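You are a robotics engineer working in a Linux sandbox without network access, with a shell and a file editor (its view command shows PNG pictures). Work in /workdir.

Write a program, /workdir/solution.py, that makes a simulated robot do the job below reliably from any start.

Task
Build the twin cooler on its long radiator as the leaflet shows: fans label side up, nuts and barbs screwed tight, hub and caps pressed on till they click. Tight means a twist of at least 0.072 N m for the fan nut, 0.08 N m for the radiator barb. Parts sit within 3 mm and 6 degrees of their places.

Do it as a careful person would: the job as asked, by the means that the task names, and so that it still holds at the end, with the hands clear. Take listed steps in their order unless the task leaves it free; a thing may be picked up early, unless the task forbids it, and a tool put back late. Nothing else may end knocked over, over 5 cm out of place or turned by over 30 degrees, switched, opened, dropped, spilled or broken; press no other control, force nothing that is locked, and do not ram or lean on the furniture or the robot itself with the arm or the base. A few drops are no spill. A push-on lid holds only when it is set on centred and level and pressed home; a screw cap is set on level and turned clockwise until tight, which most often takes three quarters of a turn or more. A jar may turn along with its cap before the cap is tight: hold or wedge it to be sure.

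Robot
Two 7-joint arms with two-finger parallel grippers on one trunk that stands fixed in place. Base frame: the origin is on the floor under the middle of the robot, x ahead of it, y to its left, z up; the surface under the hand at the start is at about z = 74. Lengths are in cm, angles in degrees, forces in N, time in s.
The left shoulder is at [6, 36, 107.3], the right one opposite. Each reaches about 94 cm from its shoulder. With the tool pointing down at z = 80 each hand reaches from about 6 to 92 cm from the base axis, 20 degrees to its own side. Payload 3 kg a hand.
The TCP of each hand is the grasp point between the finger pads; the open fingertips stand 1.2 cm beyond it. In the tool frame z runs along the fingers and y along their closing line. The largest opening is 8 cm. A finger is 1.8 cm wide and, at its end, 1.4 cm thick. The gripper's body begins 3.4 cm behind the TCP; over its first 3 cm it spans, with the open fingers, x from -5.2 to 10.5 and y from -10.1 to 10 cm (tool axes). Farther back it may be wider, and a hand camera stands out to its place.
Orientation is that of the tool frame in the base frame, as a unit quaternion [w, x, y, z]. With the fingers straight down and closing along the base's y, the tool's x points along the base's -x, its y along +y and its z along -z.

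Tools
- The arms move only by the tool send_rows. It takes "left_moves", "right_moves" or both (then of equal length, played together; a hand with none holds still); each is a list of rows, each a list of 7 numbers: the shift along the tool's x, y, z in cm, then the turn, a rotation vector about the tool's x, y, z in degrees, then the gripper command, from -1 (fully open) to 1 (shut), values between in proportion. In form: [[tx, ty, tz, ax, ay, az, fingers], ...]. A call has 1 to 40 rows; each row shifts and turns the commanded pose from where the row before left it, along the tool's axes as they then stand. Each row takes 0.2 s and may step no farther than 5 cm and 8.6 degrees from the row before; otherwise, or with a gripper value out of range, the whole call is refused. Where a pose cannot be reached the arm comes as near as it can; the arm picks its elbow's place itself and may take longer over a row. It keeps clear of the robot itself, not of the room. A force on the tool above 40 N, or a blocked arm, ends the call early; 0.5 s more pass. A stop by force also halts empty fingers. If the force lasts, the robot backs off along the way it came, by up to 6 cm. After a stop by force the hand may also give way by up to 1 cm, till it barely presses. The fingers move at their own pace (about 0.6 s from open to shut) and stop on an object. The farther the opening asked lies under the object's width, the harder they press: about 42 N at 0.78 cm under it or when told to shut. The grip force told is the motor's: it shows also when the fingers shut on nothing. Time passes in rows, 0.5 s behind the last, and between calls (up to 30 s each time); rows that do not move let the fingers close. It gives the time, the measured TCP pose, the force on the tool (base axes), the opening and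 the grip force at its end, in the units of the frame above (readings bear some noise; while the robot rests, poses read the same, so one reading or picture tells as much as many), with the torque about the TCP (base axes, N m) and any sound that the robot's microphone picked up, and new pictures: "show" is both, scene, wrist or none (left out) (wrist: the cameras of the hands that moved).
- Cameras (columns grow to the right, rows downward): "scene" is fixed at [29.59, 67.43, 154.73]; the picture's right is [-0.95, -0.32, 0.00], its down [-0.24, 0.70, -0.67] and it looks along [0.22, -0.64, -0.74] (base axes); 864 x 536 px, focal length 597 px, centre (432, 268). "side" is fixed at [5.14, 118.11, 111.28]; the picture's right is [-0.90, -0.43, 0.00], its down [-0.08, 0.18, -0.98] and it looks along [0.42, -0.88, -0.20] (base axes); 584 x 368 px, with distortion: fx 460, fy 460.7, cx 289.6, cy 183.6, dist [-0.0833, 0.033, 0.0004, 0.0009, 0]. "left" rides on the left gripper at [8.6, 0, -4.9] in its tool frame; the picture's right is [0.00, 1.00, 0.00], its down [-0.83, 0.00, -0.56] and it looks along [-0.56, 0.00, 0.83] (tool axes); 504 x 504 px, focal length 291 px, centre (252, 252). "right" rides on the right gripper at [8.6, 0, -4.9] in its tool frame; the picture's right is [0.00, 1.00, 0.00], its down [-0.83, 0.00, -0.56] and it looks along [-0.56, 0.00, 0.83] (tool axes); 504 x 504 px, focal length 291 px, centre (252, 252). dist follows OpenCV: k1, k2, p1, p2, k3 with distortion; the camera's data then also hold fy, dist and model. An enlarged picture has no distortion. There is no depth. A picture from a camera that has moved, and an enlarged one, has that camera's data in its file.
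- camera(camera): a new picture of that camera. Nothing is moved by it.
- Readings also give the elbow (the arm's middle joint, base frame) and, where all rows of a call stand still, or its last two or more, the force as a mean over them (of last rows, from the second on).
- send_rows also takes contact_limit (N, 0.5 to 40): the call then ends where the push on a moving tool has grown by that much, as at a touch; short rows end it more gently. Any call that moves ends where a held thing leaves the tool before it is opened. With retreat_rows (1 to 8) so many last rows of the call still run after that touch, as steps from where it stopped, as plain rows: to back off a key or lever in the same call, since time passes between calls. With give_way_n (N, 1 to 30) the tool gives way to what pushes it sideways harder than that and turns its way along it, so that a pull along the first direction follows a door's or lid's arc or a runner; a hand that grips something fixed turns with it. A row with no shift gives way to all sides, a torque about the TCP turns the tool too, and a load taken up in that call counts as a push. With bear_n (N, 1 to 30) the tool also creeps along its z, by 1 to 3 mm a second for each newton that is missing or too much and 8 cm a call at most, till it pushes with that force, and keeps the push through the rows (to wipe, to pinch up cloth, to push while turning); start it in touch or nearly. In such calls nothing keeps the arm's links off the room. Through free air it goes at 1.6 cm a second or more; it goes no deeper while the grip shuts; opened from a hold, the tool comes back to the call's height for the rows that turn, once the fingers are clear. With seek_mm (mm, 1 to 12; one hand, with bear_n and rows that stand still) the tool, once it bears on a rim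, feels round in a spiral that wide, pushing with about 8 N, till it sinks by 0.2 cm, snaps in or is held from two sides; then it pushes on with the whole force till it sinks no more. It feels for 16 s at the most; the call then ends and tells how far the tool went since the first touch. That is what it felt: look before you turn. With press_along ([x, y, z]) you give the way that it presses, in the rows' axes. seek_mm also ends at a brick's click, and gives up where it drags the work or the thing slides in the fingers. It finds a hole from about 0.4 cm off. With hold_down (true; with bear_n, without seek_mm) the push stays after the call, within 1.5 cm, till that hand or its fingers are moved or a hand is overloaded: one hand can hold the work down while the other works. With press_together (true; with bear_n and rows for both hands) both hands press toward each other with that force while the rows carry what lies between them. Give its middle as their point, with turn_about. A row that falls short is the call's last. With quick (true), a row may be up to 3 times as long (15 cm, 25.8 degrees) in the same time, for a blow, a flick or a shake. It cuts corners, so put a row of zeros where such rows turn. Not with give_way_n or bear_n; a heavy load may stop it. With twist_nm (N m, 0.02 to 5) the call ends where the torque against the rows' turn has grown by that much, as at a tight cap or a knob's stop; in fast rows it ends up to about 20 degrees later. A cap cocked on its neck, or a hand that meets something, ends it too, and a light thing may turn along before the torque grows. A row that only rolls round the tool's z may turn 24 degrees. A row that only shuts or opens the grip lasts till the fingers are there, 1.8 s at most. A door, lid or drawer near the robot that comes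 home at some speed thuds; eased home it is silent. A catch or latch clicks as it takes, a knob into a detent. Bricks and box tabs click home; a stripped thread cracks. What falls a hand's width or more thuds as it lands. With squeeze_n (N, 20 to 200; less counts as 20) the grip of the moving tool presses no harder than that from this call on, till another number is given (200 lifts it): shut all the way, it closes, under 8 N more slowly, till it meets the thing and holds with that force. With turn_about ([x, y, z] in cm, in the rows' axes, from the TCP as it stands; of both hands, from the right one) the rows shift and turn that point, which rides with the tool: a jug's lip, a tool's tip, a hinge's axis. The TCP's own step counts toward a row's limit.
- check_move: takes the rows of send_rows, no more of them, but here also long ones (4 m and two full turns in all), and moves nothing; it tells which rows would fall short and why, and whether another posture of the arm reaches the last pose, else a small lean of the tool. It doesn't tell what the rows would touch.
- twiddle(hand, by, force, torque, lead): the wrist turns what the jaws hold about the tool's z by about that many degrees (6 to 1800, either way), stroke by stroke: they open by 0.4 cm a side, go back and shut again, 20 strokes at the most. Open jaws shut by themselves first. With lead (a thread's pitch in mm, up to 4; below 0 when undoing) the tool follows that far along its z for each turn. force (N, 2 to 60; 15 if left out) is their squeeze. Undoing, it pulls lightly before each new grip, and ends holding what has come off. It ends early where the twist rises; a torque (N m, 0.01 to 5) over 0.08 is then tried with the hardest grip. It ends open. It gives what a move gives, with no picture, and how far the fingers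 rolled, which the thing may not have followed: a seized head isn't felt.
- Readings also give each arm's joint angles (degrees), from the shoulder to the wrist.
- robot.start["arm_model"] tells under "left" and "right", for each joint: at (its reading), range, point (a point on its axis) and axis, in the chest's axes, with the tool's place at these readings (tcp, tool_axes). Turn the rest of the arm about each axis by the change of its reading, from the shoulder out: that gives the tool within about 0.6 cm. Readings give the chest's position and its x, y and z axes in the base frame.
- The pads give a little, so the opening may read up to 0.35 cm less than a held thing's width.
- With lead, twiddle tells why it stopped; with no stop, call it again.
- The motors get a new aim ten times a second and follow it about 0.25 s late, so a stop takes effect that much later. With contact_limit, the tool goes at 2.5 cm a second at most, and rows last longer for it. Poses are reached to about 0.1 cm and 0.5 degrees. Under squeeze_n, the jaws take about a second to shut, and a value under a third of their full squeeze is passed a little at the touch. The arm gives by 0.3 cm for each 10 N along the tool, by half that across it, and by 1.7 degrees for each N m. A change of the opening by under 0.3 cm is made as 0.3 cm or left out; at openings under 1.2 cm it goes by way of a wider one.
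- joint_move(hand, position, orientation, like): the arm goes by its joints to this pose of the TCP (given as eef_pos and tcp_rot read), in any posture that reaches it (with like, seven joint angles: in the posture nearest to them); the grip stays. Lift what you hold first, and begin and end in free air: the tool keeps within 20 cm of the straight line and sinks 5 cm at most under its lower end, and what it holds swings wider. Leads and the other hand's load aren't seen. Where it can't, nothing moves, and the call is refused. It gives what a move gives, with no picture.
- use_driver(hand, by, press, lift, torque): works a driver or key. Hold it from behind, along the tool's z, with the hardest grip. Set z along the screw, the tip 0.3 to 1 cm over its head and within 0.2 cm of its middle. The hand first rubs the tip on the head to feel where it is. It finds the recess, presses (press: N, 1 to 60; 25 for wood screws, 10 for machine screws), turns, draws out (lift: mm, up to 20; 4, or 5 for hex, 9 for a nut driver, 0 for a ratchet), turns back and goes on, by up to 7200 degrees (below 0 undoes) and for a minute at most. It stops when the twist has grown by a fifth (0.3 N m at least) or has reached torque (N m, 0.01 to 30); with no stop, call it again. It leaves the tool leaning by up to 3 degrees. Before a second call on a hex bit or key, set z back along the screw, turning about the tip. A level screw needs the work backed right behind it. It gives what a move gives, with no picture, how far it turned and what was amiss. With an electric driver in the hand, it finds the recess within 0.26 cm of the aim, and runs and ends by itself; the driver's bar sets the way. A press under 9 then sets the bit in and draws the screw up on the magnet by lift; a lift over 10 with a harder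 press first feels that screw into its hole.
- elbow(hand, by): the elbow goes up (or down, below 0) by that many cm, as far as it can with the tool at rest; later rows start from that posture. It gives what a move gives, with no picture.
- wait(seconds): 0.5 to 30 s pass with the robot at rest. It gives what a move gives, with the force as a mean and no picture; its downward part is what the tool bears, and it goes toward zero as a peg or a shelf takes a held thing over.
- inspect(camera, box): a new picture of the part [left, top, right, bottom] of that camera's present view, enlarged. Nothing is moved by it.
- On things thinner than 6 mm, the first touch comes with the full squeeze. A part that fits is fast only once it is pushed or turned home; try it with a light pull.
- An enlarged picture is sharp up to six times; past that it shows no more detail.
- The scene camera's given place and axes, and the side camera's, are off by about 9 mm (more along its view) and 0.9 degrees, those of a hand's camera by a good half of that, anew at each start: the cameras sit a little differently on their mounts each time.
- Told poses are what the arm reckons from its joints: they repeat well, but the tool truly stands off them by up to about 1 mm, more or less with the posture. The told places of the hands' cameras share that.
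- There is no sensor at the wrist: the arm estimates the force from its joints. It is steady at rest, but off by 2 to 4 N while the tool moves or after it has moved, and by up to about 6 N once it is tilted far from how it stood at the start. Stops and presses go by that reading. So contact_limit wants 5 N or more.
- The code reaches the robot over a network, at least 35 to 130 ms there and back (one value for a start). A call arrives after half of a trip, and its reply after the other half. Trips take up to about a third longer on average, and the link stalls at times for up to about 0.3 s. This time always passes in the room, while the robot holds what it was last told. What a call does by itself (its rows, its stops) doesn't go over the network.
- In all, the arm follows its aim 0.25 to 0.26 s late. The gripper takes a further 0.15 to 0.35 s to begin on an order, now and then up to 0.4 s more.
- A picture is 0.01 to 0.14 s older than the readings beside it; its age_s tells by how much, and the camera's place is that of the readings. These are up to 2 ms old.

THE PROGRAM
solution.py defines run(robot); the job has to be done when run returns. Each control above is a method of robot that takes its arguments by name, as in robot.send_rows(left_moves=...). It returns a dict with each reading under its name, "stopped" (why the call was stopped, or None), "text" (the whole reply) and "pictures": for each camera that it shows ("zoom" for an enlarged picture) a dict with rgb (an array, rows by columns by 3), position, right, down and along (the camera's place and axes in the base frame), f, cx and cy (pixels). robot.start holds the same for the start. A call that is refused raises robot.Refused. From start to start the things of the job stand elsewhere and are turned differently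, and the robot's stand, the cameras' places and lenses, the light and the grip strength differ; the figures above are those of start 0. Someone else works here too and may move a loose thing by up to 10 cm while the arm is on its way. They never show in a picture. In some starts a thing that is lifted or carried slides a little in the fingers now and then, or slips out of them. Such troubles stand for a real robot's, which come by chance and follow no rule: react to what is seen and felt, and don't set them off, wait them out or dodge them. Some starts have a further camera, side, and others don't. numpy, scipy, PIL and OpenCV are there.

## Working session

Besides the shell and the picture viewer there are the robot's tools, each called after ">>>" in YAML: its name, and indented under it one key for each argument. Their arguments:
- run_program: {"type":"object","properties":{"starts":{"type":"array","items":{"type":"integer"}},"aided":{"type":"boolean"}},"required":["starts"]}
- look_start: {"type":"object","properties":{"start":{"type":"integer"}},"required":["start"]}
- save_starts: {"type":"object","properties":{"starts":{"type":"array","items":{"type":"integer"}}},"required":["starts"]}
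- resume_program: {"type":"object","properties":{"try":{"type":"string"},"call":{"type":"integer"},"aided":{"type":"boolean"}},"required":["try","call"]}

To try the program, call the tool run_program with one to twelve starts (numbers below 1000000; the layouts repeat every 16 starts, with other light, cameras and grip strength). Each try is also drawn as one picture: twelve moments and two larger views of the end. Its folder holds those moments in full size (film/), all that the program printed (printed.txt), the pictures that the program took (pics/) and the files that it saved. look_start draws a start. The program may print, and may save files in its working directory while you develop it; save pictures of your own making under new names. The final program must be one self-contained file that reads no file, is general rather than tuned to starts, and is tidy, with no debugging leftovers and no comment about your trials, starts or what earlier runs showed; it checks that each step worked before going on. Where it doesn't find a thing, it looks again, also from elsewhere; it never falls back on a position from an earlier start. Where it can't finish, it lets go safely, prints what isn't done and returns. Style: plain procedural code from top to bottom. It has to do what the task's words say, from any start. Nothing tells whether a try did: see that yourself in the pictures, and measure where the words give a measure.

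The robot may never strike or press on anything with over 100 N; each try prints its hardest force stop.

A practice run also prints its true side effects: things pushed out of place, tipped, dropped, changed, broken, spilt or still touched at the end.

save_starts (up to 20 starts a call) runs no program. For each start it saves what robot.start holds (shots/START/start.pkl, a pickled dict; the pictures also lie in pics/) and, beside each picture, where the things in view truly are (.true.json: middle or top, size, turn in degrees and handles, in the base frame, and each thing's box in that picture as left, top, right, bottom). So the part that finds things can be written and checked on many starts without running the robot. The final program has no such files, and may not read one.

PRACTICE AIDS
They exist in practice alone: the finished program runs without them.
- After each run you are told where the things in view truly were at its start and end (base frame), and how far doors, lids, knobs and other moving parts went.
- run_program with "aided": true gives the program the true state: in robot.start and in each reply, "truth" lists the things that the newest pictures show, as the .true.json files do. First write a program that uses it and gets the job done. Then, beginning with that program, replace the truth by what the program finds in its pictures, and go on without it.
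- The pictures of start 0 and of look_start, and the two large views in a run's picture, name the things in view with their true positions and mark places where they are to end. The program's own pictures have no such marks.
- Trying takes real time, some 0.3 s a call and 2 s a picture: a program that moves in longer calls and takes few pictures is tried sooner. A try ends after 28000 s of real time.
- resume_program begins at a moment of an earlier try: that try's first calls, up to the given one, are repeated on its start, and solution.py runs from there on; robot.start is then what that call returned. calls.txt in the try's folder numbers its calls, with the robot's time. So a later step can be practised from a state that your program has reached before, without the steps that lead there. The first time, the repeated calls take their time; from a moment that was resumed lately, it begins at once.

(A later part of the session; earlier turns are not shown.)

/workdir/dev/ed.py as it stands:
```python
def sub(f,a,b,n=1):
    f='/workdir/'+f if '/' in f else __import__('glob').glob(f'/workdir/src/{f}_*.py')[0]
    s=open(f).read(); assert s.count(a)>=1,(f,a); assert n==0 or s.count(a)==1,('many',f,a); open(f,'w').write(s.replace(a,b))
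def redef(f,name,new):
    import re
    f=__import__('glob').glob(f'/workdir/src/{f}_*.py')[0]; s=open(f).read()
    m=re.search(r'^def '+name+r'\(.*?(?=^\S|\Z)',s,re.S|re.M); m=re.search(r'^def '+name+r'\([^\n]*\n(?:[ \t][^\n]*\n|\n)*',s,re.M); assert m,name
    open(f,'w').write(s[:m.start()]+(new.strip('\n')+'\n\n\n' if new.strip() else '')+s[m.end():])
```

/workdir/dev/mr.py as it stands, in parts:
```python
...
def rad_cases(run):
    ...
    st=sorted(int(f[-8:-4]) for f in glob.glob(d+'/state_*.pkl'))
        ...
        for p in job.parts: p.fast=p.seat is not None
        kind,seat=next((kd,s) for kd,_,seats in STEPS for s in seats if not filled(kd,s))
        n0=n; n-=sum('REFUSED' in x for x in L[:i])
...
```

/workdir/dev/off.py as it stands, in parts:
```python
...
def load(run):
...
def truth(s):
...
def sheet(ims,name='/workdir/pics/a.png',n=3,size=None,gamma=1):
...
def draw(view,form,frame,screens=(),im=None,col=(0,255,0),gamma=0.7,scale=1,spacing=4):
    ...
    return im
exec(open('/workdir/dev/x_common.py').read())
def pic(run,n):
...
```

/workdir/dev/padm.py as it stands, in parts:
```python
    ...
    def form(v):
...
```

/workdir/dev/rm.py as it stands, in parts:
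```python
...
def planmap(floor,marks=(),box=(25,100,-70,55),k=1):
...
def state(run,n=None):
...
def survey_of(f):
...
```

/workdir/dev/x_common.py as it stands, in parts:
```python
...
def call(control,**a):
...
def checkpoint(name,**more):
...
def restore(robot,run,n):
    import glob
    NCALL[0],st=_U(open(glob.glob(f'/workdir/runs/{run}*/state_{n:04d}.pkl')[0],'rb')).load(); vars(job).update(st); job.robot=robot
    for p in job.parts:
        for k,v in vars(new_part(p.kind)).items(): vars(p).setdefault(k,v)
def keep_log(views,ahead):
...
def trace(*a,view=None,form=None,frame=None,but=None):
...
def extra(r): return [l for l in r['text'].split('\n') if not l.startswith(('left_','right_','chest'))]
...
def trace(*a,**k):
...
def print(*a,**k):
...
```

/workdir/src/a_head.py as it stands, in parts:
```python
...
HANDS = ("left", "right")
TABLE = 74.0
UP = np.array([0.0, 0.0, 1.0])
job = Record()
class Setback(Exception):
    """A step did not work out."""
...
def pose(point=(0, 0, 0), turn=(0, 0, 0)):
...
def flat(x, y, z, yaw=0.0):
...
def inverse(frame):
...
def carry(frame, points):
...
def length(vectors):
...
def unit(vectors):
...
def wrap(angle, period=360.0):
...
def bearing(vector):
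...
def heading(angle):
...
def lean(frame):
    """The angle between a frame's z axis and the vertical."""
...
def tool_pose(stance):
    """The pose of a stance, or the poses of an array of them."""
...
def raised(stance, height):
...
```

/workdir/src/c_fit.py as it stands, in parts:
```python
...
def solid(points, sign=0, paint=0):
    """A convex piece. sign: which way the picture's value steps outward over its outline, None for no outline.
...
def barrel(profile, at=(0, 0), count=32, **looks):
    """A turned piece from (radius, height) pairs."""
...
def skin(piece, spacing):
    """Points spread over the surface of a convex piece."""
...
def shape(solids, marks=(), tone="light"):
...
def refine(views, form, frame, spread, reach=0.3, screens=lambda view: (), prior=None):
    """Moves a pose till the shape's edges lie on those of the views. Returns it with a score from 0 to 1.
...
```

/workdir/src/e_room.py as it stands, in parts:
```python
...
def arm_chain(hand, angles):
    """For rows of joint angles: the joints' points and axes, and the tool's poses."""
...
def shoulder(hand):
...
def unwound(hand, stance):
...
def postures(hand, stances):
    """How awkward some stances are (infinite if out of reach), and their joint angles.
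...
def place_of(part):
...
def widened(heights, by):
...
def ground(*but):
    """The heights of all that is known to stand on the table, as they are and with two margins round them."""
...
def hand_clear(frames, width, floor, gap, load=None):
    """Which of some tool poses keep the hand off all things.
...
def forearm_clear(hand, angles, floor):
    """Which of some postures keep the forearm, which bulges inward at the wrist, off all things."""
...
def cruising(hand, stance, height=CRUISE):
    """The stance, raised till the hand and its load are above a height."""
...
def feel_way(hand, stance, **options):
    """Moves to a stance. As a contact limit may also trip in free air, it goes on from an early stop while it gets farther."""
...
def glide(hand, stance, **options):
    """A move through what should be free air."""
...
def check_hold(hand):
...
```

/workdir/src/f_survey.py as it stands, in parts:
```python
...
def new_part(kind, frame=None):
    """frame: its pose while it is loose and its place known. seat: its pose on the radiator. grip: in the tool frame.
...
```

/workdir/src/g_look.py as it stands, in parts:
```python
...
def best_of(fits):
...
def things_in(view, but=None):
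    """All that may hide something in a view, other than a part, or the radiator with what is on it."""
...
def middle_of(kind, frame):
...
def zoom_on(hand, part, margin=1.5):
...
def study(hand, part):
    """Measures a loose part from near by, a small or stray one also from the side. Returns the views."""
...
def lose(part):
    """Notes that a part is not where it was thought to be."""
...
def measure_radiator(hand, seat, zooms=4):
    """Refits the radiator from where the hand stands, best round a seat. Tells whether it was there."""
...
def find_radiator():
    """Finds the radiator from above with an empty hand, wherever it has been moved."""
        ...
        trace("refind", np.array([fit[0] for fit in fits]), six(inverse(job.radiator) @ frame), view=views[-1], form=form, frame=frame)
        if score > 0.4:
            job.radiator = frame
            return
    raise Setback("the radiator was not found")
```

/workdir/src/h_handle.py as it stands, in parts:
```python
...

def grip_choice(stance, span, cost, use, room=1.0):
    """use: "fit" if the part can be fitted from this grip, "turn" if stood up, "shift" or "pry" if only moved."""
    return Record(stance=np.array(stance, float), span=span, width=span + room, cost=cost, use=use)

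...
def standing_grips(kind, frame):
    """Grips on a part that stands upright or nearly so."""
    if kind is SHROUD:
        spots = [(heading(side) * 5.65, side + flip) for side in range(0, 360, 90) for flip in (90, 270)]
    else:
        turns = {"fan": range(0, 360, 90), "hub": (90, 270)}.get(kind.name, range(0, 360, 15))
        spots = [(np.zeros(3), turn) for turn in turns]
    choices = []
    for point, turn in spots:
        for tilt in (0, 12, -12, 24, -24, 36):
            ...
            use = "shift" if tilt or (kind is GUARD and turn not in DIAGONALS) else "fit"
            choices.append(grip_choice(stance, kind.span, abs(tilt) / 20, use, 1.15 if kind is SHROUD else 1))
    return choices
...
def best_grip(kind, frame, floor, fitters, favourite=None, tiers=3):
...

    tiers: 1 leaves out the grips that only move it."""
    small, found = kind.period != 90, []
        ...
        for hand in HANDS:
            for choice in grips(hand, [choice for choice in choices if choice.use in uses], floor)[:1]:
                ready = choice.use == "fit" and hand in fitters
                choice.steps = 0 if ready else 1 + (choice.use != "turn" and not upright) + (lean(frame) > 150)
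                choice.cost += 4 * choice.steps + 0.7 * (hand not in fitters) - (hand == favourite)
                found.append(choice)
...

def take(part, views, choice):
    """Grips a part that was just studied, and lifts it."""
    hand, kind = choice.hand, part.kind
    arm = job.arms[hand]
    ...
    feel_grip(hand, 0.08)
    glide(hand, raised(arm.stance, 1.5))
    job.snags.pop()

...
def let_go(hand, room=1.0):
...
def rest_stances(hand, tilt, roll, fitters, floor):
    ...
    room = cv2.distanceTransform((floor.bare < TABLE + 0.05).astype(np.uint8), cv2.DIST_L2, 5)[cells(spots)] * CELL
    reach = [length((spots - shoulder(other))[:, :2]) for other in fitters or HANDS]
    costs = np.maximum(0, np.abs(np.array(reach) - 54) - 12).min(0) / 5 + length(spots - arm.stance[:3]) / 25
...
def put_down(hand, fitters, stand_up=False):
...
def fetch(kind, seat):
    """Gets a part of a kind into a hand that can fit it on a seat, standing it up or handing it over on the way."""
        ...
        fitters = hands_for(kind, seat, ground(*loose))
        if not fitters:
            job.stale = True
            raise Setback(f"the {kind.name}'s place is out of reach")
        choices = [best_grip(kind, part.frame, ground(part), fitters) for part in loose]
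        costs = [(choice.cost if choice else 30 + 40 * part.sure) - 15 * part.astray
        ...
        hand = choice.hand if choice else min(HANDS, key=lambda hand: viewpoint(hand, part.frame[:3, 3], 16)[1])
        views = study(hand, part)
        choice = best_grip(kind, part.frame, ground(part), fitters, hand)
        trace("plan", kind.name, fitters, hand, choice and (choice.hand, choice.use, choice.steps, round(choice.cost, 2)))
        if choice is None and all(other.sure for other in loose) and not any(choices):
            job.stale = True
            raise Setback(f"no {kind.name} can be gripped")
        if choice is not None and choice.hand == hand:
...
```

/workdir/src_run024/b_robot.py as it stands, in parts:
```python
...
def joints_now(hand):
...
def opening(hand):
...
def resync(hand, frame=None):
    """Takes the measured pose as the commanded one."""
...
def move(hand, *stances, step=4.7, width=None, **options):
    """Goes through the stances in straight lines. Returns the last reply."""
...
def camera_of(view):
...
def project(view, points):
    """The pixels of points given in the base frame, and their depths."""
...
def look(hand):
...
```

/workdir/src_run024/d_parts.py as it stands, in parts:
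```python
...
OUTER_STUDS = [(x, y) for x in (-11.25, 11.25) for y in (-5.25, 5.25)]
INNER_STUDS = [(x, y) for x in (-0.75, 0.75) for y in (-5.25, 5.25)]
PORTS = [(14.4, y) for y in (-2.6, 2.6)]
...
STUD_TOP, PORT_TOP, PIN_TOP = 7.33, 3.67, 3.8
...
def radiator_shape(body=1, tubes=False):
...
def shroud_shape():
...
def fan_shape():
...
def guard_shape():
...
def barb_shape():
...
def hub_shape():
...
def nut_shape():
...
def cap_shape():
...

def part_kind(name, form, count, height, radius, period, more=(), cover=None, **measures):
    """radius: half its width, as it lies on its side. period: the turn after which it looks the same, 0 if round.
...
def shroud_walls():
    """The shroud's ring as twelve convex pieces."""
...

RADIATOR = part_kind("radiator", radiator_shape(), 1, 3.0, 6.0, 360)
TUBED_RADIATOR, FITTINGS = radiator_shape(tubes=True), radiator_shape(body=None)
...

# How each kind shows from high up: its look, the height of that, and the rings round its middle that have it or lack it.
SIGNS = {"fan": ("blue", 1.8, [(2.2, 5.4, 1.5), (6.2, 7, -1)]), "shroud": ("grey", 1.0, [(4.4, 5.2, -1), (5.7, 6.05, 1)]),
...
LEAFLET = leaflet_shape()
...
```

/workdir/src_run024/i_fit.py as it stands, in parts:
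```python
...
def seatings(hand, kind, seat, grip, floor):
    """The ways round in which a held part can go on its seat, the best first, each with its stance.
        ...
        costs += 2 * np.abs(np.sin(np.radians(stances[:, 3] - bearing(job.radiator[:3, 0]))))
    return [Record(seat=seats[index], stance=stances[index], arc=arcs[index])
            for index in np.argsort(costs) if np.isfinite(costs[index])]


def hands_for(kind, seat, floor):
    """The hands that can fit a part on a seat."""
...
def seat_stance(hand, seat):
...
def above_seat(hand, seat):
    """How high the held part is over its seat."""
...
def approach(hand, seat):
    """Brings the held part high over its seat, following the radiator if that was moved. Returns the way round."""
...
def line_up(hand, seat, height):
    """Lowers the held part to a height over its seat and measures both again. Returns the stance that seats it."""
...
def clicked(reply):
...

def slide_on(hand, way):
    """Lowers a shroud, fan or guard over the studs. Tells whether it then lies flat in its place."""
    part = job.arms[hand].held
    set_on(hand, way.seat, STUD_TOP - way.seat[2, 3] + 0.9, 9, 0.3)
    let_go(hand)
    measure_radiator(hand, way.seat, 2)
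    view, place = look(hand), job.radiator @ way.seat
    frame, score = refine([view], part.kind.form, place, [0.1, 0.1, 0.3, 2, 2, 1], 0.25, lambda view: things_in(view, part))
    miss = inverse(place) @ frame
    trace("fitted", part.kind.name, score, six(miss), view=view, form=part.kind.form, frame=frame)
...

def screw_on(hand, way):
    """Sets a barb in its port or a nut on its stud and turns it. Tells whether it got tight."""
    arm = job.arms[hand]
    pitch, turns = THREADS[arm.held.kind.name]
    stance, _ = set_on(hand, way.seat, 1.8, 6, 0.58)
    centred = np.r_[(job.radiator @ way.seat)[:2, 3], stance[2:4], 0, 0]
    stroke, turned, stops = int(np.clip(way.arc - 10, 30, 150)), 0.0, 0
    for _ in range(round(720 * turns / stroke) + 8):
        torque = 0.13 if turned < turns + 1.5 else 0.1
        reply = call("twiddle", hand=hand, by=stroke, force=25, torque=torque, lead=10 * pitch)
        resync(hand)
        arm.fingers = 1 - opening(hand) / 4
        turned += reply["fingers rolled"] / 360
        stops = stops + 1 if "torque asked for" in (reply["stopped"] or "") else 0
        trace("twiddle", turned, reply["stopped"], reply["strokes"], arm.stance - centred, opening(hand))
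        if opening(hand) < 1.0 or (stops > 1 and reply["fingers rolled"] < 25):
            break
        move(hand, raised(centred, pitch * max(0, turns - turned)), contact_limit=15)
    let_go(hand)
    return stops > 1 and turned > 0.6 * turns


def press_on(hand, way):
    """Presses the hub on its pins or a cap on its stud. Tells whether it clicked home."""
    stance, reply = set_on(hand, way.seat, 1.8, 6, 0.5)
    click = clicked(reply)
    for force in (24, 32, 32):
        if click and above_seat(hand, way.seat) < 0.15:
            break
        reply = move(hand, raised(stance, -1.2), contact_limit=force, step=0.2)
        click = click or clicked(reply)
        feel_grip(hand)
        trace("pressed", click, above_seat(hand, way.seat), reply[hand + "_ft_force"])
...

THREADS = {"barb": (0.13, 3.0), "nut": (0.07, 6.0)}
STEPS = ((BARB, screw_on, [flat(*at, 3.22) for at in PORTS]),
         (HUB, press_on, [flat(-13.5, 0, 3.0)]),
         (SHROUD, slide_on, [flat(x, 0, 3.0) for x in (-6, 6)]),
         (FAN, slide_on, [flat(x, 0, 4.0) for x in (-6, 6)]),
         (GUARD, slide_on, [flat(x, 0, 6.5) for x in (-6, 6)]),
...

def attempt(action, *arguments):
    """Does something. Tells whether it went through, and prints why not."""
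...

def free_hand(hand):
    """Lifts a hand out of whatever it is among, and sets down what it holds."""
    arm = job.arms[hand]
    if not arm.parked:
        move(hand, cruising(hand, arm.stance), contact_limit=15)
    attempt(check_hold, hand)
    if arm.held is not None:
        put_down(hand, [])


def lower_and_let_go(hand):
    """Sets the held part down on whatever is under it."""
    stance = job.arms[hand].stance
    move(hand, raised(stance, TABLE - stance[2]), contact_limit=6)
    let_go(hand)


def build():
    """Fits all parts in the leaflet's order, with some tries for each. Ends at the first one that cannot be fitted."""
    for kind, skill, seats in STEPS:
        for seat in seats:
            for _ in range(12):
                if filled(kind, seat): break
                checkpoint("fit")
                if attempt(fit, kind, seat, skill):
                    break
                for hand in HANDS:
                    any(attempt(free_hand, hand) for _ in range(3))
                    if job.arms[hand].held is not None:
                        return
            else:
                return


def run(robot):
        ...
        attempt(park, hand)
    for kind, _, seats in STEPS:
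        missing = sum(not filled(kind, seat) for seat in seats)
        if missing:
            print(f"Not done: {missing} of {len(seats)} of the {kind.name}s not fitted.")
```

```bash
cd /workdir; cat > /tmp/p6.py <<'EOF'
exec(open('/workdir/dev/ed.py').read())
# ---- kinds carry their seats
redef('d','part_kind','''
def part_kind(name, form, seats, height, radius, period, more=(), cover=None, **measures):
    """radius: half its width, as it lies on its side. period: the turn after which it looks the same, 0 if round.

    more: pieces that take up room but hide nothing. cover: the pieces that it is made of, if not its shape's.
    span: its width where it is gripped, and waist: the height of that place. foot: how far above its base the
    finger tips stay when it is fitted, and heel: when it is stood up. face: the height of its holes' upper rims.
    entry: how high over its seat it may bear once it has found it. least: the score from which a fit is a sighting."""
    bulk = [*(cover or form.solids), *more]
    hull = solid(np.vstack([piece.points for piece in [*form.solids, *more]]))
    return Record(name=name, form=form, seats=[flat(*at) for at in seats], count=len(seats), height=height, radius=radius,
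                  period=period, bulk=bulk, hull=hull.points, skin=skin(hull, 1.2), cover=cover or form.solids, **measures)
''')
s=open('/workdir/src/d_parts.py').read()
a=s.index('RADIATOR = part_kind'); b=s.index('# How each kind shows')
s=s[:a]+'''RADIATOR = part_kind("radiator", radiator_shape(), [], 3.0, 6.0, 360)
TUBED_RADIATOR, FITTINGS = radiator_shape(tubes=True), radiator_shape(body=None)
BARB = part_kind("barb", barb_shape(), [(*at, 3.22) for at in PORTS], 2.85, 1.0, 0,
                 span=2.0, waist=1.0, foot=0.55, heel=0.35, entry=0.58, least=0.25, pitch=0.13, turns=3.0)
HUB = part_kind("hub", hub_shape(), [(-13.5, 0, 3.0)], 2.0, 0.8, 180,
                span=1.6, waist=1.2, foot=0.5, heel=0.78, entry=0.5, least=0.4)
SHROUD = part_kind("shroud", shroud_shape(), [(x, 0, 3.0) for x in (-6, 6)], 1.0, 6.0, 90, cover=shroud_walls(),
                   span=0.25, foot=0.15, face=1.0, entry=0.3, least=0.4)
FAN = part_kind("fan", fan_shape(), [(x, 0, 4.0) for x in (-6, 6)], 2.5, 6.0, 90,
                span=4.0, foot=1.5, face=2.5, entry=0.3, least=0.4)
GUARD = part_kind("guard", guard_shape(), [(x, 0, 6.5) for x in (-6, 6)], 1.5, 6.0, 90, [barrel([(5.7, 0.3), (5.7, 0.49)])],
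                  span=2.8, foot=0.62, face=0.15, entry=0.3, least=0.3)
NUT = part_kind("nut", nut_shape(), [(*at, 6.65) for at in OUTER_STUDS], 1.6, 0.9, 0,
                span=1.8, waist=1.05, foot=0.6, heel=0.3, entry=0.58, least=0.4, pitch=0.07, turns=6.0)
CAP = part_kind("cap", cap_shape(), [(*at, 6.65) for at in INNER_STUDS], 1.5, 0.6, 0,
                span=1.2, waist=0.7, foot=0.58, heel=0.25, entry=0.5, least=0.4)

'''+s[b:]
open('/workdir/src/d_parts.py','w').write(s)

sub('g','''        if score > 0.4:
            job.radiator = frame
            return
    raise Setback("the radiator was not found")
''','''        if score > 0.35:
            job.radiator = frame
            return


def part_on(kind, seat):
    return next((part for part in job.parts if part.kind is kind and part.seat is not None
                 and length((part.seat - seat)[:3, 3]) < 0.1), None)


def misfit(kind, seat, frame):
    """How far a pose is beside a seat, how far above it, and by what angle it is turned from it."""
    miss = inverse(job.radiator @ seat) @ frame
    twist = wrap(bearing(miss[:3, 0]), kind.period) if kind.period else 0
    return length(miss[:2, 3]), miss[2, 3], np.hypot(lean(miss), twist)


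def seat_under(hand, part):
    """The seat on which a part that was just studied stands, if any. A part that is fitted already is not taken for it."""
    kind, small, middle = part.kind, part.kind.period != 90, middle_of(part.kind, part.frame)
    if small and middle[2] > TABLE + 2.8 and not measure_radiator(hand, inverse(job.radiator) @ part.frame, 2):
        find_radiator()
    if any(other.seat is not None and (other.kind is kind or small)
           and length(middle_of(other.kind, place_of(other)) - middle) < 0.95 for other in job.parts):
        lose(part)
    for seat in kind.seats:
        beside, above, angle = misfit(kind, seat, part.frame)
        if beside < 0.3 and abs(above) < (0.75 if small else 0.25) and angle < (12 if small else 2.5):
            return seat
    return None
''')

sub('h','''def grip_choice(stance, span, cost, use, room=1.0):
    """use: "fit" if the part can be fitted from this grip, "turn" if stood up, "shift" or "pry" if only moved."""
    return Record(stance=np.array(stance, float), span=span, width=span + room, cost=cost, use=use)''',
'''def grip_choice(stance, span, cost, use, room=1.0, side=0):
    """use: "fit" if the part can be fitted from this grip, "turn" if stood up, "shift" or "pry" if only moved.

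    side: to which side of the fingers the part hangs, if it is not held by its middle."""
    return Record(stance=np.array(stance, float), span=span, width=span + room, cost=cost, use=use, side=side)''')
sub('h','''        spots = [(heading(side) * 5.65, side + flip) for side in range(0, 360, 90) for flip in (90, 270)]''',
'''        spots = [(heading(wall) * 5.65, wall + 90 * side, side) for wall in range(0, 360, 90) for side in (1, -1)]''')
sub('h','spots = [(np.zeros(3), turn) for turn in turns]','spots = [(np.zeros(3), turn, 0) for turn in turns]')
sub('h','for point, turn in spots:','for point, turn, side in spots:')
sub('h','use, 1.15 if kind is SHROUD else 1))','use, 1.15 if kind is SHROUD else 1, side))')
sub('h','''if choice.use in uses], floor)[:1]:
                ready = choice.use == "fit" and hand in fitters''','''if choice.use in uses], floor):
                ready = choice.use == "fit" and (hand, choice.side) in fitters''')
sub('h','0.7 * (hand not in fitters)','0.7 * (hand not in dict(fitters))')
sub('h','for other in fitters or HANDS]','for other in dict(fitters) or HANDS]')
sub('h','''    tiers: 1 leaves out the grips that only move it."""''','''    fitters: the (hand, side) pairs that can fit it. tiers: 1 leaves out the grips that only move it."""''')
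sub('h','''def take(part, views, choice):
    """Grips a part that was just studied, and lifts it."""''','''def take(part, views, choice):
    """Grips a part that was just studied."""''')
sub('h','''    glide(hand, raised(arm.stance, 1.5))
    job.snags.pop()''','''    job.snags.pop()''')
sub('h','''        views = study(hand, part)
        choice =''','''        views = study(hand, part)
        part.seat = seat_under(hand, part)
        if part.seat is not None:
            part.fast = kind.period == 90
            raise Setback(f"the {kind.name} is on a seat already")
        choice =''')
sub('h','''            take(part, views, choice)
''','''            take(part, views, choice)
            glide(hand, raised(job.arms[hand].stance, 1.5))
''')

s=open('/workdir/src/i_fit.py').read()
s=s.replace('''    return [Record(seat=seats[index], stance=stances[index], arc=arcs[index])
''','''    return [Record(seat=seats[index], stance=stances[index], arc=arcs[index], cost=costs[index], click=False)
''')
a=s.index('THREADS = {'); b=s.index('def attempt')
s=s[:a]+'''STEPS = ((BARB, screw_on), (HUB, press_on), (SHROUD, slide_on), (FAN, slide_on), (GUARD, slide_on),
         (NUT, screw_on), (CAP, press_on))


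def filled(kind, seat):
    part = part_on(kind, seat)
    return part is not None and part.fast


'''+s[b:]
open('/workdir/src/i_fit.py','w').write(s)
redef('i','hands_for','''
def usual_grips(kind):
    """How a part sits in the tool frame when it is to be fitted, by the side to which it hangs."""
    base = flat(0, 0, TABLE)
    return {choice.side: inverse(tool_pose(choice.stance)) @ base for choice in standing_grips(kind, base) if choice.use == "fit"}


def hands_for(kind, seat, floor):
    """The (hand, side) pairs that can fit a part on a seat with ease, the best first."""
    costs = {(hand, side): way.cost for hand, (side, grip) in product(HANDS, usual_grips(kind).items())
             for way in seatings(hand, kind, seat, grip, floor)[:1]}
    if not costs:
        job.stale = True
        raise Setback(f"the {kind.name}'s place is out of reach")
    return [pair for pair in sorted(costs, key=costs.get) if costs[pair] < min(costs.values()) + 2.2]
''')
sub('h','''        if not fitters:
            job.stale = True
            raise Setback(f"the {kind.name}'s place is out of reach")
''','')
redef('i','set_on','''
def set_on(hand, way):
    """Lowers the held part till it bears on its seat or on the thread or pins there, feeling round if it misses."""
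    arm, seat, kind = job.arms[hand], way.seat, job.arms[hand].held.kind
    height, force = (STUD_TOP - seat[2, 3] + 0.9, 9) if kind.period == 90 else (1.8, 6)
    for _ in range(4):
        way.stance = line_up(hand, seat, height)
        way.click = clicked(move(hand, raised(way.stance, -0.4), contact_limit=force))
        check_hold(hand)
        trace("set on", kind.name, above_seat(hand, seat), way.click, job.reading[hand + "_ft_force"])
        if kind.entry <= above_seat(hand, seat) < height - 0.7 and kind is not SHROUD and not way.click:
            way.click = clicked(move(hand, arm.stance, bear_n=10, seek_mm=2.5))
            resync(hand)
            check_hold(hand)
            trace("sought", above_seat(hand, seat), arm.stance - way.stance, extra(job.reading)[2:])
            job.radiator = pose([*(arm.stance - way.stance)[:2], 0]) @ job.radiator
            way.stance = seat_stance(hand, seat)
        if above_seat(hand, seat) < kind.entry or (way.click and kind in (HUB, CAP)):
            return
    raise Setback(f"the {kind.name} did not go on")


def return_to(part):
    """Grips a part again that was left on its seat before it was fast. Returns the hand and the way round."""
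    kind, seat = part.kind, part.seat
    find_radiator()
    part.frame, part.seat, part.astray = place_of(part), None, True
    hand, side = hands_for(kind, seat, ground(part))[0]
    views = study(hand, part)
    part.seat = seat_under(hand, part)
    ways = seatings(hand, kind, seat, usual_grips(kind)[side], ground(part))
    if part_on(kind, seat) is not part or not ways:
        raise Setback(f"the {kind.name} is not on its seat")
    choice = grip_choice(ways[0].stance + [*(part.frame - place_of(part))[:3, 3], 0, 0, 0], kind.span, 0, "fit")
    choice.hand = hand
    take(part, views, choice)
    return hand, ways[0]


def in_place(hand, part, within):
    """Whether a part that was just let go of is seen to sit on its seat."""
    kind = part.kind
    measure_radiator(hand, part.seat, 2)
    view = look(hand) if kind.period == 90 else zoom_on(hand, part)
    frame, score = best_of(refine([view], kind.form, pose(UP * lift) @ place_of(part), [0.07, 0.07, 0.3, 2, 2, 1], 0.25,
                                  lambda view: things_in(view, part))[::-1] for lift in (0, 0.4))[::-1]
    beside, above, angle = misfit(kind, part.seat, frame)
    trace("fitted", kind.name, score, beside, above, angle, view=view, form=kind.form, frame=frame)
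    return score > 0.7 * kind.least and np.hypot(beside, above) < within and angle < (2.5 if kind.period == 90 else 6)
''')
redef('i','slide_on','''
def slide_on(hand, way):
    """Lets a shroud, fan or guard down on its seat. Tells whether it then lies flat in its place."""
    part = job.arms[hand].held
    let_go(hand)
    if not in_place(hand, part, 0.4):
        part.seat, part.astray = None, True
    return part.seat is not None
''')
redef('i','screw_on','''
def screw_on(hand, way):
    """Turns a barb in its port or a nut on its stud. Tells whether it got tight."""
    arm, kind = job.arms[hand], job.arms[hand].held.kind
    centred = np.r_[(job.radiator @ way.seat)[:2, 3], way.stance[2:4], 0, 0]
    stroke, stops = int(np.clip(way.arc - 10, 30, 150)), 0
    left = min(kind.turns, above_seat(hand, way.seat) / kind.pitch + 1)
    for _ in range(round(720 * kind.turns / stroke) + 8):
        reply = call("twiddle", hand=hand, by=stroke, force=25, torque=0.13 if left > -1.5 else 0.1, lead=10 * kind.pitch)
        resync(hand)
        arm.fingers = 1 - opening(hand) / 4
        left -= reply["fingers rolled"] / 360
        stops = stops + 1 if "torque asked for" in (reply["stopped"] or "") else 0
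        trace("twiddle", left, reply["stopped"], reply["strokes"], arm.stance - centred, opening(hand))
        if opening(hand) < 1.0 or length((arm.stance - centred)[:2]) > 0.6 or (stops > 1 and reply["fingers rolled"] < 25):
            break
        if not any(move(hand, raised(centred, kind.pitch * max(0, left)), contact_limit=15)["arrived"] for _ in range(3)):
            break
    let_go(hand)
    return stops > 1 and left < 0.4 * kind.turns + 0.5
''')
redef('i','press_on','''
def press_on(hand, way):
    """Presses the hub on its pins or a cap on its stud. Tells whether it clicked or is seen to be home."""
    part = job.arms[hand].held
    for force in (24, 32, 32):
        way.click = way.click or clicked(move(hand, raised(way.stance, -1.2), contact_limit=force, step=0.2))
        trace("pressed", way.click, above_seat(hand, way.seat), job.reading[hand + "_ft_force"])
    let_go(hand)
    return way.click or in_place(hand, part, 0.2)
''')
redef('i','fit','''
def fit(kind, seat, fasten):
    part = part_on(kind, seat)
    if part is None:
        hand = fetch(kind, seat)
        part, way = job.arms[hand].held, approach(hand, seat)
        trace("way", hand, way.stance, way.arc, way.cost)
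        set_on(hand, way)
    else:
        hand, way = return_to(part)
    part.seat = way.seat
    part.fast = fasten(hand, way)
    if not part.fast:
        raise Setback(f"the {kind.name} is not fast in its place")
''')
redef('i','free_hand','''
def free_hand(hand):
    """Lifts a hand out of whatever it is among, draws it in if the arm is stretched, and sets down what it holds."""
    arm = job.arms[hand]
    if arm.held is not None and arm.held.seat is not None:
        let_go(hand)
    if not arm.parked:
        up = cruising(hand, arm.stance)
        feel_way(hand, up, contact_limit=15)
        if joints_now(hand)[3] < 45:
            feel_way(hand, up + [*(5 * unit((shoulder(hand) - up[:3]) * [1, 1, 0])), 0, 0, 0], contact_limit=12)
    attempt(check_hold, hand)
    if arm.held is not None:
        put_down(hand, [])
''')
redef('i','build','''
def build():
    """Fits all parts in the leaflet's order, with some tries for each. Ends at the first one that cannot be fitted."""
    for kind, fasten in STEPS:
        for seat in kind.seats:
            for _ in range(12):
                if not filled(kind, seat): checkpoint("fit")
                if filled(kind, seat) or attempt(fit, kind, seat, fasten):
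                    break
                for hand in HANDS:
                    any(attempt(free_hand, hand) for _ in range(3))
                    if job.arms[hand].held is not None:
                        return
            if not filled(kind, seat):
                return
''')
sub('i','''    for kind, _, seats in STEPS:
        missing = sum(not filled(kind, seat) for seat in seats)
        if missing:
            print(f"Not done: {missing} of {len(seats)} of the {kind.name}s not fitted.")''','''    for kind, _ in STEPS:
        missing = sum(not filled(kind, seat) for seat in kind.seats)
        if missing:
            print(f"Not done: {missing} of {kind.count} of the {kind.name}s not fitted.")''')
sub('dev/x_common.py',"        for k,v in vars(new_part(p.kind)).items()","        vars(p).setdefault('fast',p.seat is not None)\n        for k,v in vars(new_part(p.kind)).items()")
sub('dev/x_common.py',"job.robot=robot\n","job.robot=robot; job.snags=[s for s in job.snags if not isinstance(s,tuple)]\n")
sub('dev/mr.py',"for kd,_,seats in STEPS for s in seats","for kd,_ in STEPS for s in kd.seats")
EOF
python3 /tmp/p6.py; cat /tmp/t.py; grep -h "set on \(nut\|barb\)" runs/024*/log.txt | awk '{print $4, $5}' | sort | awk '{a[$1]=a[$1]" "$2} END{for(k in a) print k, a[k]}'
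```

```text
exec(open('/workdir/dev/rm.py').read())
ims=[]
for s in [int(a) for a in sys.argv[1:]]:
    room(s); print('start',s,end=''); t0=time.time()
    for p in job.parts: p.frame=set_level(p.kind,p.frame)[0]
    for kind,skill,seats in STEPS:
        out=[]
        for seat in seats:
            fitters=hands_for(kind,seat,ground(*[p for p in job.parts if p.kind is kind and p.seat is None])); loose=[p for p in job.parts if p.kind is kind and p.seat is None]
            if not loose: continue
            ch=[best_grip(kind,p.frame,ground(p),fitters) for p in loose]
            i=np.argmin([(c.cost if c else 99)+length((p.frame-job.radiator@seat)[:3,3])/25 for p,c in zip(loose,ch)]); c=ch[i]
            out.append(''.join(h[0] for h in fitters)+':'+(f'{c.hand[0]}{c.use[0]}{c.steps}/{c.cost-4*c.steps:.1f}' if c else 'NONE'+str(loose[i].frame[:2,3].round())))
            if c and c.use=='pry': print('\n    PRY',kind.name,loose[i].frame[:2,3],c.stance,round(c.span,2),round(c.width,2))
            if not c:
                p=loose[i]; m=middle_of(kind,p.frame); ims.append(planmap(ground(),[m],(m[0]-15,m[0]+15,m[1]-15,m[1]+15),2)[:296,:296])
            loose[i].seat=seat
        print(' ',kind.name,*out,end=';')
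    print(round(time.time()-t0))
if ims: sheet(ims,n=4)
nut  0.357 0.373 0.384 0.394 0.414 0.415 0.416 0.422 0.423 0.423 0.428 0.439 0.445 0.448 0.45 0.459 0.459 0.462 0.476 0.479 0.483 0.491 0.498 0.506 0.548 0.552 0.633 0.637 0.849 1.029
barb  0.383 0.392 0.401 0.402 0.418 0.423 0.424 0.43 0.43 0.431 0.433 0.434 0.437 0.439 0.442 0.446 0.45 0.458 0.467
```

```bash
cd /workdir; python3 - <<'EOF'
exec(open('/workdir/dev/ed.py').read())
sub('g','''    if any(other.seat is not None and (other.kind is kind or small)
           and length(middle_of(other.kind, place_of(other)) - middle) < 0.95 for other in job.parts):''',
'''    alike = [other for other in job.parts if other.seat is not None and (other.kind is kind or (small and other.kind.period != 90))]
    if any(length(middle_of(other.kind, place_of(other)) - middle) < 0.95 for other in alike):''')
EOF
sed -i 's/for kind,skill,seats in STEPS:/for kind,skill in STEPS:/; s/for seat in seats:/for seat in kind.seats:/; s/h\[0\] for h in fitters/h[0][0]+"+ -"[1-h[1]].strip() for h in fitters/' /tmp/t.py; cp /tmp/t.py dev/plan.py; ls dev/room*.pkl | wc -l; export OMP_NUM_THREADS=1 OPENBLAS_NUM_THREADS=1; (python3 dev/plan.py 0 1 2 3 4 5 6 7 > /tmp/o1.txt 2>&1 & python3 dev/plan.py 8 9 10 11 12 13 14 15 > /tmp/o2.txt 2>&1; wait); cat /tmp/o1.txt /tmp/o2.txt
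```

```text
15
start 0  barb lr:rt1/2.0 lr:rt2/1.0;  hub r:lt1/3.2;  shroud l-l+r+r-:rf0/0.6 l+l-r+r-:lf0/0.5;  fan rl:rf0/0.7 lr:lf0/0.5;  guard rl:rf0/2.4 lr:rs1/1.2;  nut r:lf1/1.8 rl:ls1/1.9 rl:lt2/0.3 lr:lt2/0.3;  cap r:rt1/2.9 lr:rs2/2.2 rl:rs2/2.4 lr:rs2/5.6;7
start 1  barb r:rs2/1.3 r:rs2/2.4;  hub lr:lt1/2.0;  shroud l+r+r-l-:lf0/0.3 r+r-l+:rf0/1.0;  fan lr:lf0/0.1 r:rf0/0.4;  guard lr:rf0/0.2 r:rs1/1.0;  nut lr:lf0/0.0 lr:lf0/0.4 r:rf0/3.8 r:rf0/4.8;  cap rl:rs2/0.2 r:rs2/1.3 rl:rs2/1.8 r:rs2/2.7;6
start 2
    PRY barb [ 55.46  -49.108] [ 54.069 -49.239  75.883 -81.712 -11.019  -1.758] 2.93 3.83
  barb rl:rt1/1.9 rl:rp2/5.4;  hub rl:lt1/2.9;  shroud r+l-l+r-:rf0/1.8 l-r+l+r-:rs1/1.8;  fan rl:lf0/1.0 lr:rf0/0.3;  guard rl:lf0/4.0 lr:ls1/1.7;  nut rl:lf0/0.2 rl:lf0/0.5 rl:lt2/0.4 rl:lt2/1.2;  cap lr:rs2/0.7 lr:rs2/2.8 lr:rs2/2.5 lr:rs2/2.1;6
start 3  barb rl:rt1/3.0 rl:rs2/0.6;  hub rl:ls2/1.7;  shroud r+l-l+r-:lf0/1.3 l-l+r+r-:lf0/1.6;  fan rl:lf0/0.8 lr:rf0/0.8;  guard rl:ls1/1.4 lr:rs1/1.6;  nut rl:lf0/0.8 rl:lt2/0.6 lr:lt2/0.4 rl:lt2/0.3;  cap lr:rs2/1.4 lr:rs2/2.3 lr:rs2/3.5 lr:rs2/3.4;10
start 4  barb r:rs2/0.7 r:rt1/2.0;  hub lr:lt1/0.5;  shroud l+l-r+r-:lf0/0.3 r+r-l+:rf0/0.9;  fan lr:lf0/0.3 rl:rf0/0.0;  guard lr:lf0/1.1 rl:rf0/0.9;  nut rl:lf0/0.0 lr:lf0/0.0 rl:lf0/1.0 r:lf1/1.5;  cap lr:rs2/0.6 rl:rs2/2.4 lr:rs2/1.8 rl:rs2/3.6;6
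start 5
    PRY barb [ 82.414 -44.58 ] [ 80.905 -44.753  75.515  86.368 -17.102   0.   ] 3.05 4.16
  barb r:rt1/1.8 r:rp2/4.4;  hub lr:lt1/4.2;  shroud l-r+l+r-:rf0/1.0 r+r-l+:lf0/4.1;  fan lr:rf0/0.5 rl:rf0/0.7;  guard lr:rf0/3.5 rl:rs1/1.6;  nut lr:rf0/0.0 lr:lf0/2.6 rl:ls1/1.5 r:lt2/1.1;  cap rl:rt1/1.5 rl:rt1/2.4 rl:rs2/0.4 rl:rs2/2.2;6
start 6  barb rl:rs2/0.8 rl:rs2/0.5;  hub rl:rs2/1.7;  shroud r+l-l+r-:rf0/1.1 l-l+r+r-:rs1/1.2;  fan rl:lf0/1.0 lr:lf0/5.3;  guard rl:ls1/1.8 lr:rs1/2.1;  nut rl:ls1/0.9 rl:lt2/0.3 rl:lt2/1.0 rl:lt2/1.2;  cap lr:rt1/1.7 lr:rs2/1.3 lr:rs2/1.8 lr:rs2/4.5;7
start 7  barb r:rs2/1.9 r:rs2/2.9;  hub lr:ls2/4.6;  shroud r+r-l+:lf0/0.4 r+r-:rf0/1.1;  fan rl:rf0/0.0 r:rs1/4.3;  guard rl:rf0/0.6 r:rs1/0.9;  nut lr:lf0/0.0 rl:lf0/0.7 r:rf0/2.8 r:lt2/1.4;  cap rl:rt1/1.9 r:rs2/1.2 r:rs2/0.2 r:rs2/1.7;6
start 8  barb r:rs2/1.8 r:rs2/3.6;  hub lr:lt1/1.0;  shroud l-r+l+r-:lf0/1.2 r+r-:rs1/1.7;  fan lr:rf0/0.0 rl:rf0/0.8;  guard lr:rf0/1.6 rl:rs1/1.3;  nut lr:lf0/0.0 lr:lf0/0.9 r:rf0/3.6 r:lt1/2.9;  cap rl:rt1/1.3 rl:rt1/1.3 rl:rs2/4.1 rl:rs2/5.1;10
start 9  barb l:lt1/3.6 lr:rs2/2.4;  hub r:ls2/0.9;  shroud r-r+l-l+:lf0/0.3 l-l+r-:rf0/0.3;  fan rl:lf0/0.1 lr:rs1/2.0;  guard rl:rf0/2.3 lr:rs1/1.0;  nut r:rf0/0.1 rl:lf0/0.7 l:lf0/1.1 lr:lt2/0.3;  cap r:rt1/0.4 rl:rs2/0.3 r:rs2/2.1;5
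Traceback (most recent call last):
  File "/workdir/dev/plan.py", line 4, in <module>
    room(s); print('start',s,end=''); t0=time.time()
    ~~~~^^^
  File "<string>", line 4, in room
FileNotFoundError: [Errno 2] No such file or directory: '/workdir/dev/room10.pkl'
```

```bash
cd /workdir; export OMP_NUM_THREADS=1 OPENBLAS_NUM_THREADS=1; python3 dev/plan.py 11 12 13 14 15; python3 - <<'EOF'
exec(open('/workdir/dev/rm.py').read())
print([(t['centre'],t['size'],t['yaw']) for t in truth(13) if 'cap' in t['name']])
ims=[]
for c in ('scene',):
    im=np.array(Image.open(f'/workdir/shots/13/pics/000_{c}.png').convert('RGB')); T=json.load(open(f'/workdir/shots/13/pics/000_{c}.true.json'))['things']
    print([(t['centre'],t['box']) for t in T if 'cap' in t['name']])
state('024_start141',400); floor=ground()
p=[p for p in job.parts if p.kind is CAP and p.frame[0,3]>85][0]; print(middle_of(CAP,p.frame),p.frame[:3,2])
sheet([planmap(floor,[middle_of(CAP,p.frame)],(45,105,-70,10),2)],n=1)
EOF
```

```text
start 11  barb rl:rt1/1.0 r:rt1/2.9;  hub rl:ls2/0.2;  shroud l+l-r+r-:rf0/0.6 l+r+r-l-:lf0/0.4;  fan lr:lf0/0.4 lr:rf0/0.3;  guard lr:rf0/1.2 lr:rf0/2.9;  nut rl:lt2/0.5 lr:lt2/0.8 rl:lt2/1.7 r:ls2/2.0;  cap lr:rf0/0.0 lr:rs2/1.5 lr:rt1/1.1 lr:rs2/4.3;7
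start 12  barb r:rt1/2.4 r:rs2/2.8;  hub lr:lt1/1.6;  shroud r+r-l+:lf0/0.8 r+r-:rs1/1.2;  fan rl:rf0/0.0 r:rf0/0.6;  guard rl:rf0/0.7 r:rs1/1.1;  nut lr:rf0/3.4 lr:ls1/1.2 r:rt2/1.0 r:lt2/1.1;  cap rl:rt1/1.3 r:rt1/2.8 r:rt1/4.1 r:rs2/0.6;6
start 13  barb rl:rs2/0.2 r:rs2/1.9;  hub rl:lt1/1.2;  shroud l-l+r+r-:rf0/0.4 l+r+r-l-:lf0/0.5;  fan lr:lf0/0.2 lr:rf0/0.6;  guard lr:rf0/3.3 lr:rs1/1.2;  nut rl:lf0/0.8 lr:lt2/0.6 rl:lt2/0.4 r:lt2/1.4;  cap lr:rt1/2.2 lr:rs2/0.2 lr:rs2/1.0 lr:NONE[ 91. -26.];6
start 14  barb r:rt1/1.7 r:rt2/1.3;  hub rl:ls2/0.6;  shroud l+l-r+r-:lf0/0.4 r+r-l+:lf0/2.6;  fan rl:lf0/0.2 rl:rf0/0.7;  guard rl:rf0/0.7 rl:rs1/1.2;  nut rl:lf0/0.0 rl:lf0/1.0 rl:lt2/0.3 r:lt2/1.3;  cap lr:rf0/0.0 rl:rt1/1.9 lr:rs2/0.4 r:rs2/2.0;6
start 15  barb rl:rt1/1.4 rl:rt1/2.0;  hub rl:lt1/0.8;  shroud r+l-l+r-:lf0/1.7 l-r+l+r-:rf0/2.8;  fan rl:rf0/0.6 lr:lf0/1.1;  guard rl:rs1/1.6 lr:ls1/1.8;  nut rl:lf0/0.5 rl:lf0/0.6 rl:lt2/1.1 rl:lt2/0.8;  cap lr:rt1/0.5 lr:rt1/1.8 lr:rs2/2.8 lr:rs2/4.0;8
[([79.8, -28.4, 74.6], [1.2, 1.2, 1.5], -73.0), ([90.2, -25.1, 74.6], [1.2, 1.2, 1.5], 108.0)]Traceback (most recent call last):
  File "<stdin>", line 6, in <module>
KeyError: 'box'
```

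View /workdir/pics/a.png

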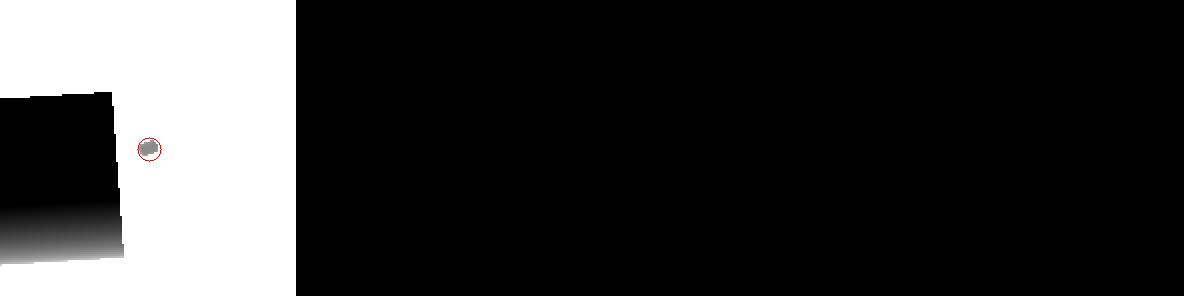

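```bash
cd /workdir; python3 - <<'EOF'
exec(open('/workdir/dev/rm.py').read())
V,A=survey_of(sorted(glob.glob('runs/024_start141/survey_*.pkl'))[0]); M={h:a.mount for h,a in job.arms.items()}
state('024_start141',400)
pt=np.array([90,-23,76.]); S=[v for v in V if (np.abs(project(v,pt)[0]-v.centre)<v.centre).all()]
print(len(S),[camera_of(v)[:3,3].round() for v in S], six(job.fixtures[1][1]))
F=shape([solid(LEAFLET.solids[0].points)])
ims=[draw(v,F,job.fixtures[1][1],spacing=12) for v in S[:2]]
im=np.array(Image.open('/workdir/shots/13/pics/000_scene.png').convert('RGB')); ims.append(im[0:400,100:500])
sheet(ims,size=(480,480))
EOF
```

```text
3 [array([ 53.,  -2., 116.]), array([ 64., -40., 114.]), array([ 53., -20., 116.])] [77.276 -1.924 74.16  -0.047 -0.115  3.598]
```

View /workdir/pics/a.png

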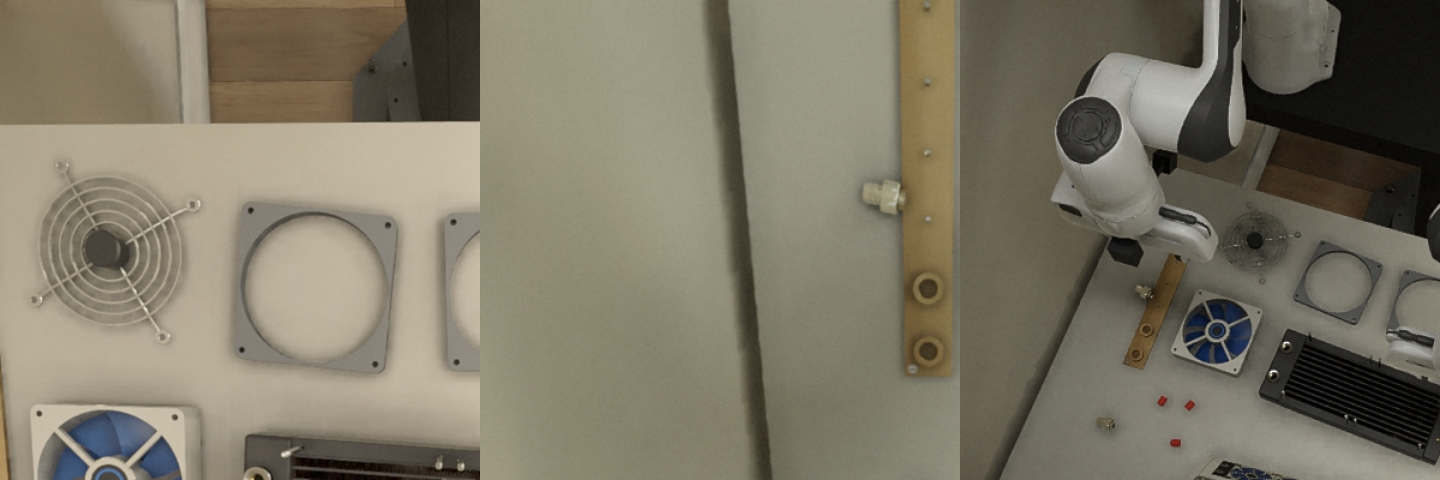

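```bash
cd /workdir; python3 - <<'EOF'
from PIL import Image; import glob, numpy as np
a=Image.open('shots/13/pics/000_scene.png').convert('RGB').crop((100,236,700,536)).resize((1200,600))
fs=[f for f in glob.glob('shots/*/pics/000_side.png')]; print(fs[:20])
f='shots/13/pics/000_side.png' if 'shots/13/pics/000_side.png' in fs else fs[0]
b=Image.open(f).convert('RGB').crop((0,150,400,350)).resize((1200,600))
Image.fromarray(np.vstack([np.array(a),np.array(b)])).resize((900,900)).save('pics/a.png')
EOF
```

```text
['shots/3/pics/000_side.png', 'shots/8/pics/000_side.png', 'shots/5/pics/000_side.png', 'shots/9/pics/000_side.png', 'shots/2/pics/000_side.png', 'shots/11/pics/000_side.png', 'shots/13/pics/000_side.png', 'shots/6/pics/000_side.png', 'shots/14/pics/000_side.png', 'shots/7/pics/000_side.png', 'shots/0/pics/000_side.png', 'shots/10/pics/000_side.png', 'shots/15/pics/000_side.png', 'shots/12/pics/000_side.png', 'shots/4/pics/000_side.png', 'shots/1/pics/000_side.png']
```

View /workdir/pics/a.png

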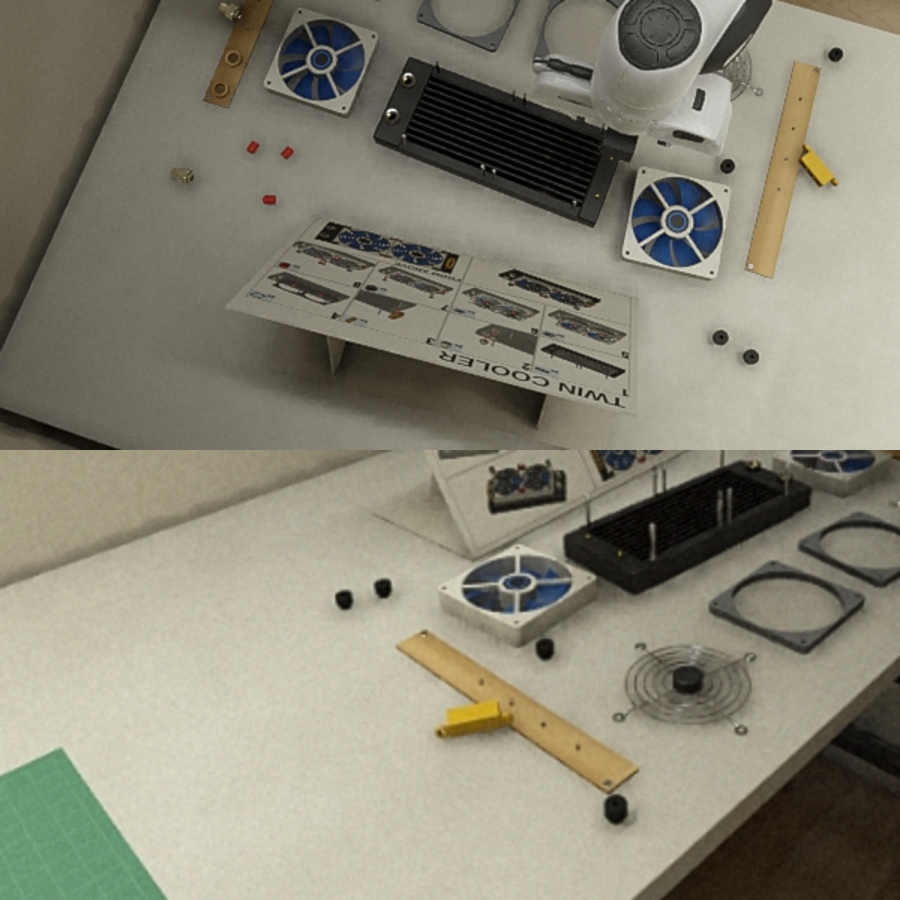

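```bash
cd /workdir; cat > /tmp/t5.py <<'EOF'
exec(open('/workdir/dev/rm.py').read())
state('024_start141',400)
p=[p for p in job.parts if p.kind is CAP and p.frame[0,3]>85][0]; job.parts=[p]; floor=ground(p); kind,frame=CAP,p.frame
dice=np.random.default_rng(0); count=300000
st=dice.uniform((0,0,0,0,-60,-30),(0,0,0,360,70,30),(count,6)); spots=dice.uniform((-0.6,-3.2,0.3),(0.6,3.2,1.1),(count,3)); spots[::2,1]=0
turns=tool_pose(st)[:,:3,:3]; st[:,:3]=middle_of(kind,frame)-(turns@spots[...,None])[...,0]
w=np.ptp(turns[:,:,1]@carry(frame,kind.hull).T,axis=1)+0.8+2*np.abs(spots[:,1]); st=unwound('right',st)
ok=np.flatnonzero(w<=8); fr=tool_pose(st[ok])
wrist=fr[:,:3,3]-21*fr[:,:3,2]; ok=ok[length(wrist-shoulder('right'))<84]
for margin in (0.8,0.4,0.0):
    f=Record(bare=floor.bare,near=floor.near,wide=widened(floor.bare,margin) if margin else floor.bare)
    g=ok[hand_clear(tool_pose(st[ok]),w[ok],f,0.02)]
    c,a=postures('right',st[g]); fin=np.isfinite(c); fc=forearm_clear('right',a,f)
    print(margin,len(ok),len(g),fin.sum(),(fin&fc).sum())
    for i in np.flatnonzero(fin&fc)[np.argsort(c[fin&fc])][:6]: print('  ',st[g[i]],spots[g[i]],w[g[i]].round(1),a[i].round(),c[i].round(1))
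    T=arm_chain('right',a)[2]; m=length(T[:,:3,3]-st[g,:3])
    for i in np.argsort(m+5*fin)[:3]: print('   short',m[i].round(2),st[g[i]],spots[g[i]],a[i].round())
EOF
python3 /tmp/t5.py
```

```text
Traceback (most recent call last):
  File "/tmp/t5.py", line 13, in <module>
    c,a=postures('right',st[g]); fin=np.isfinite(c); fc=forearm_clear('right',a,f)
                                                        ~~~~~~~~~~~~~^^^^^^^^^^^^^
  File "<string>", line 824, in forearm_clear
ValueError: cannot reshape array of size 0 into shape (0,newaxis,3)
```

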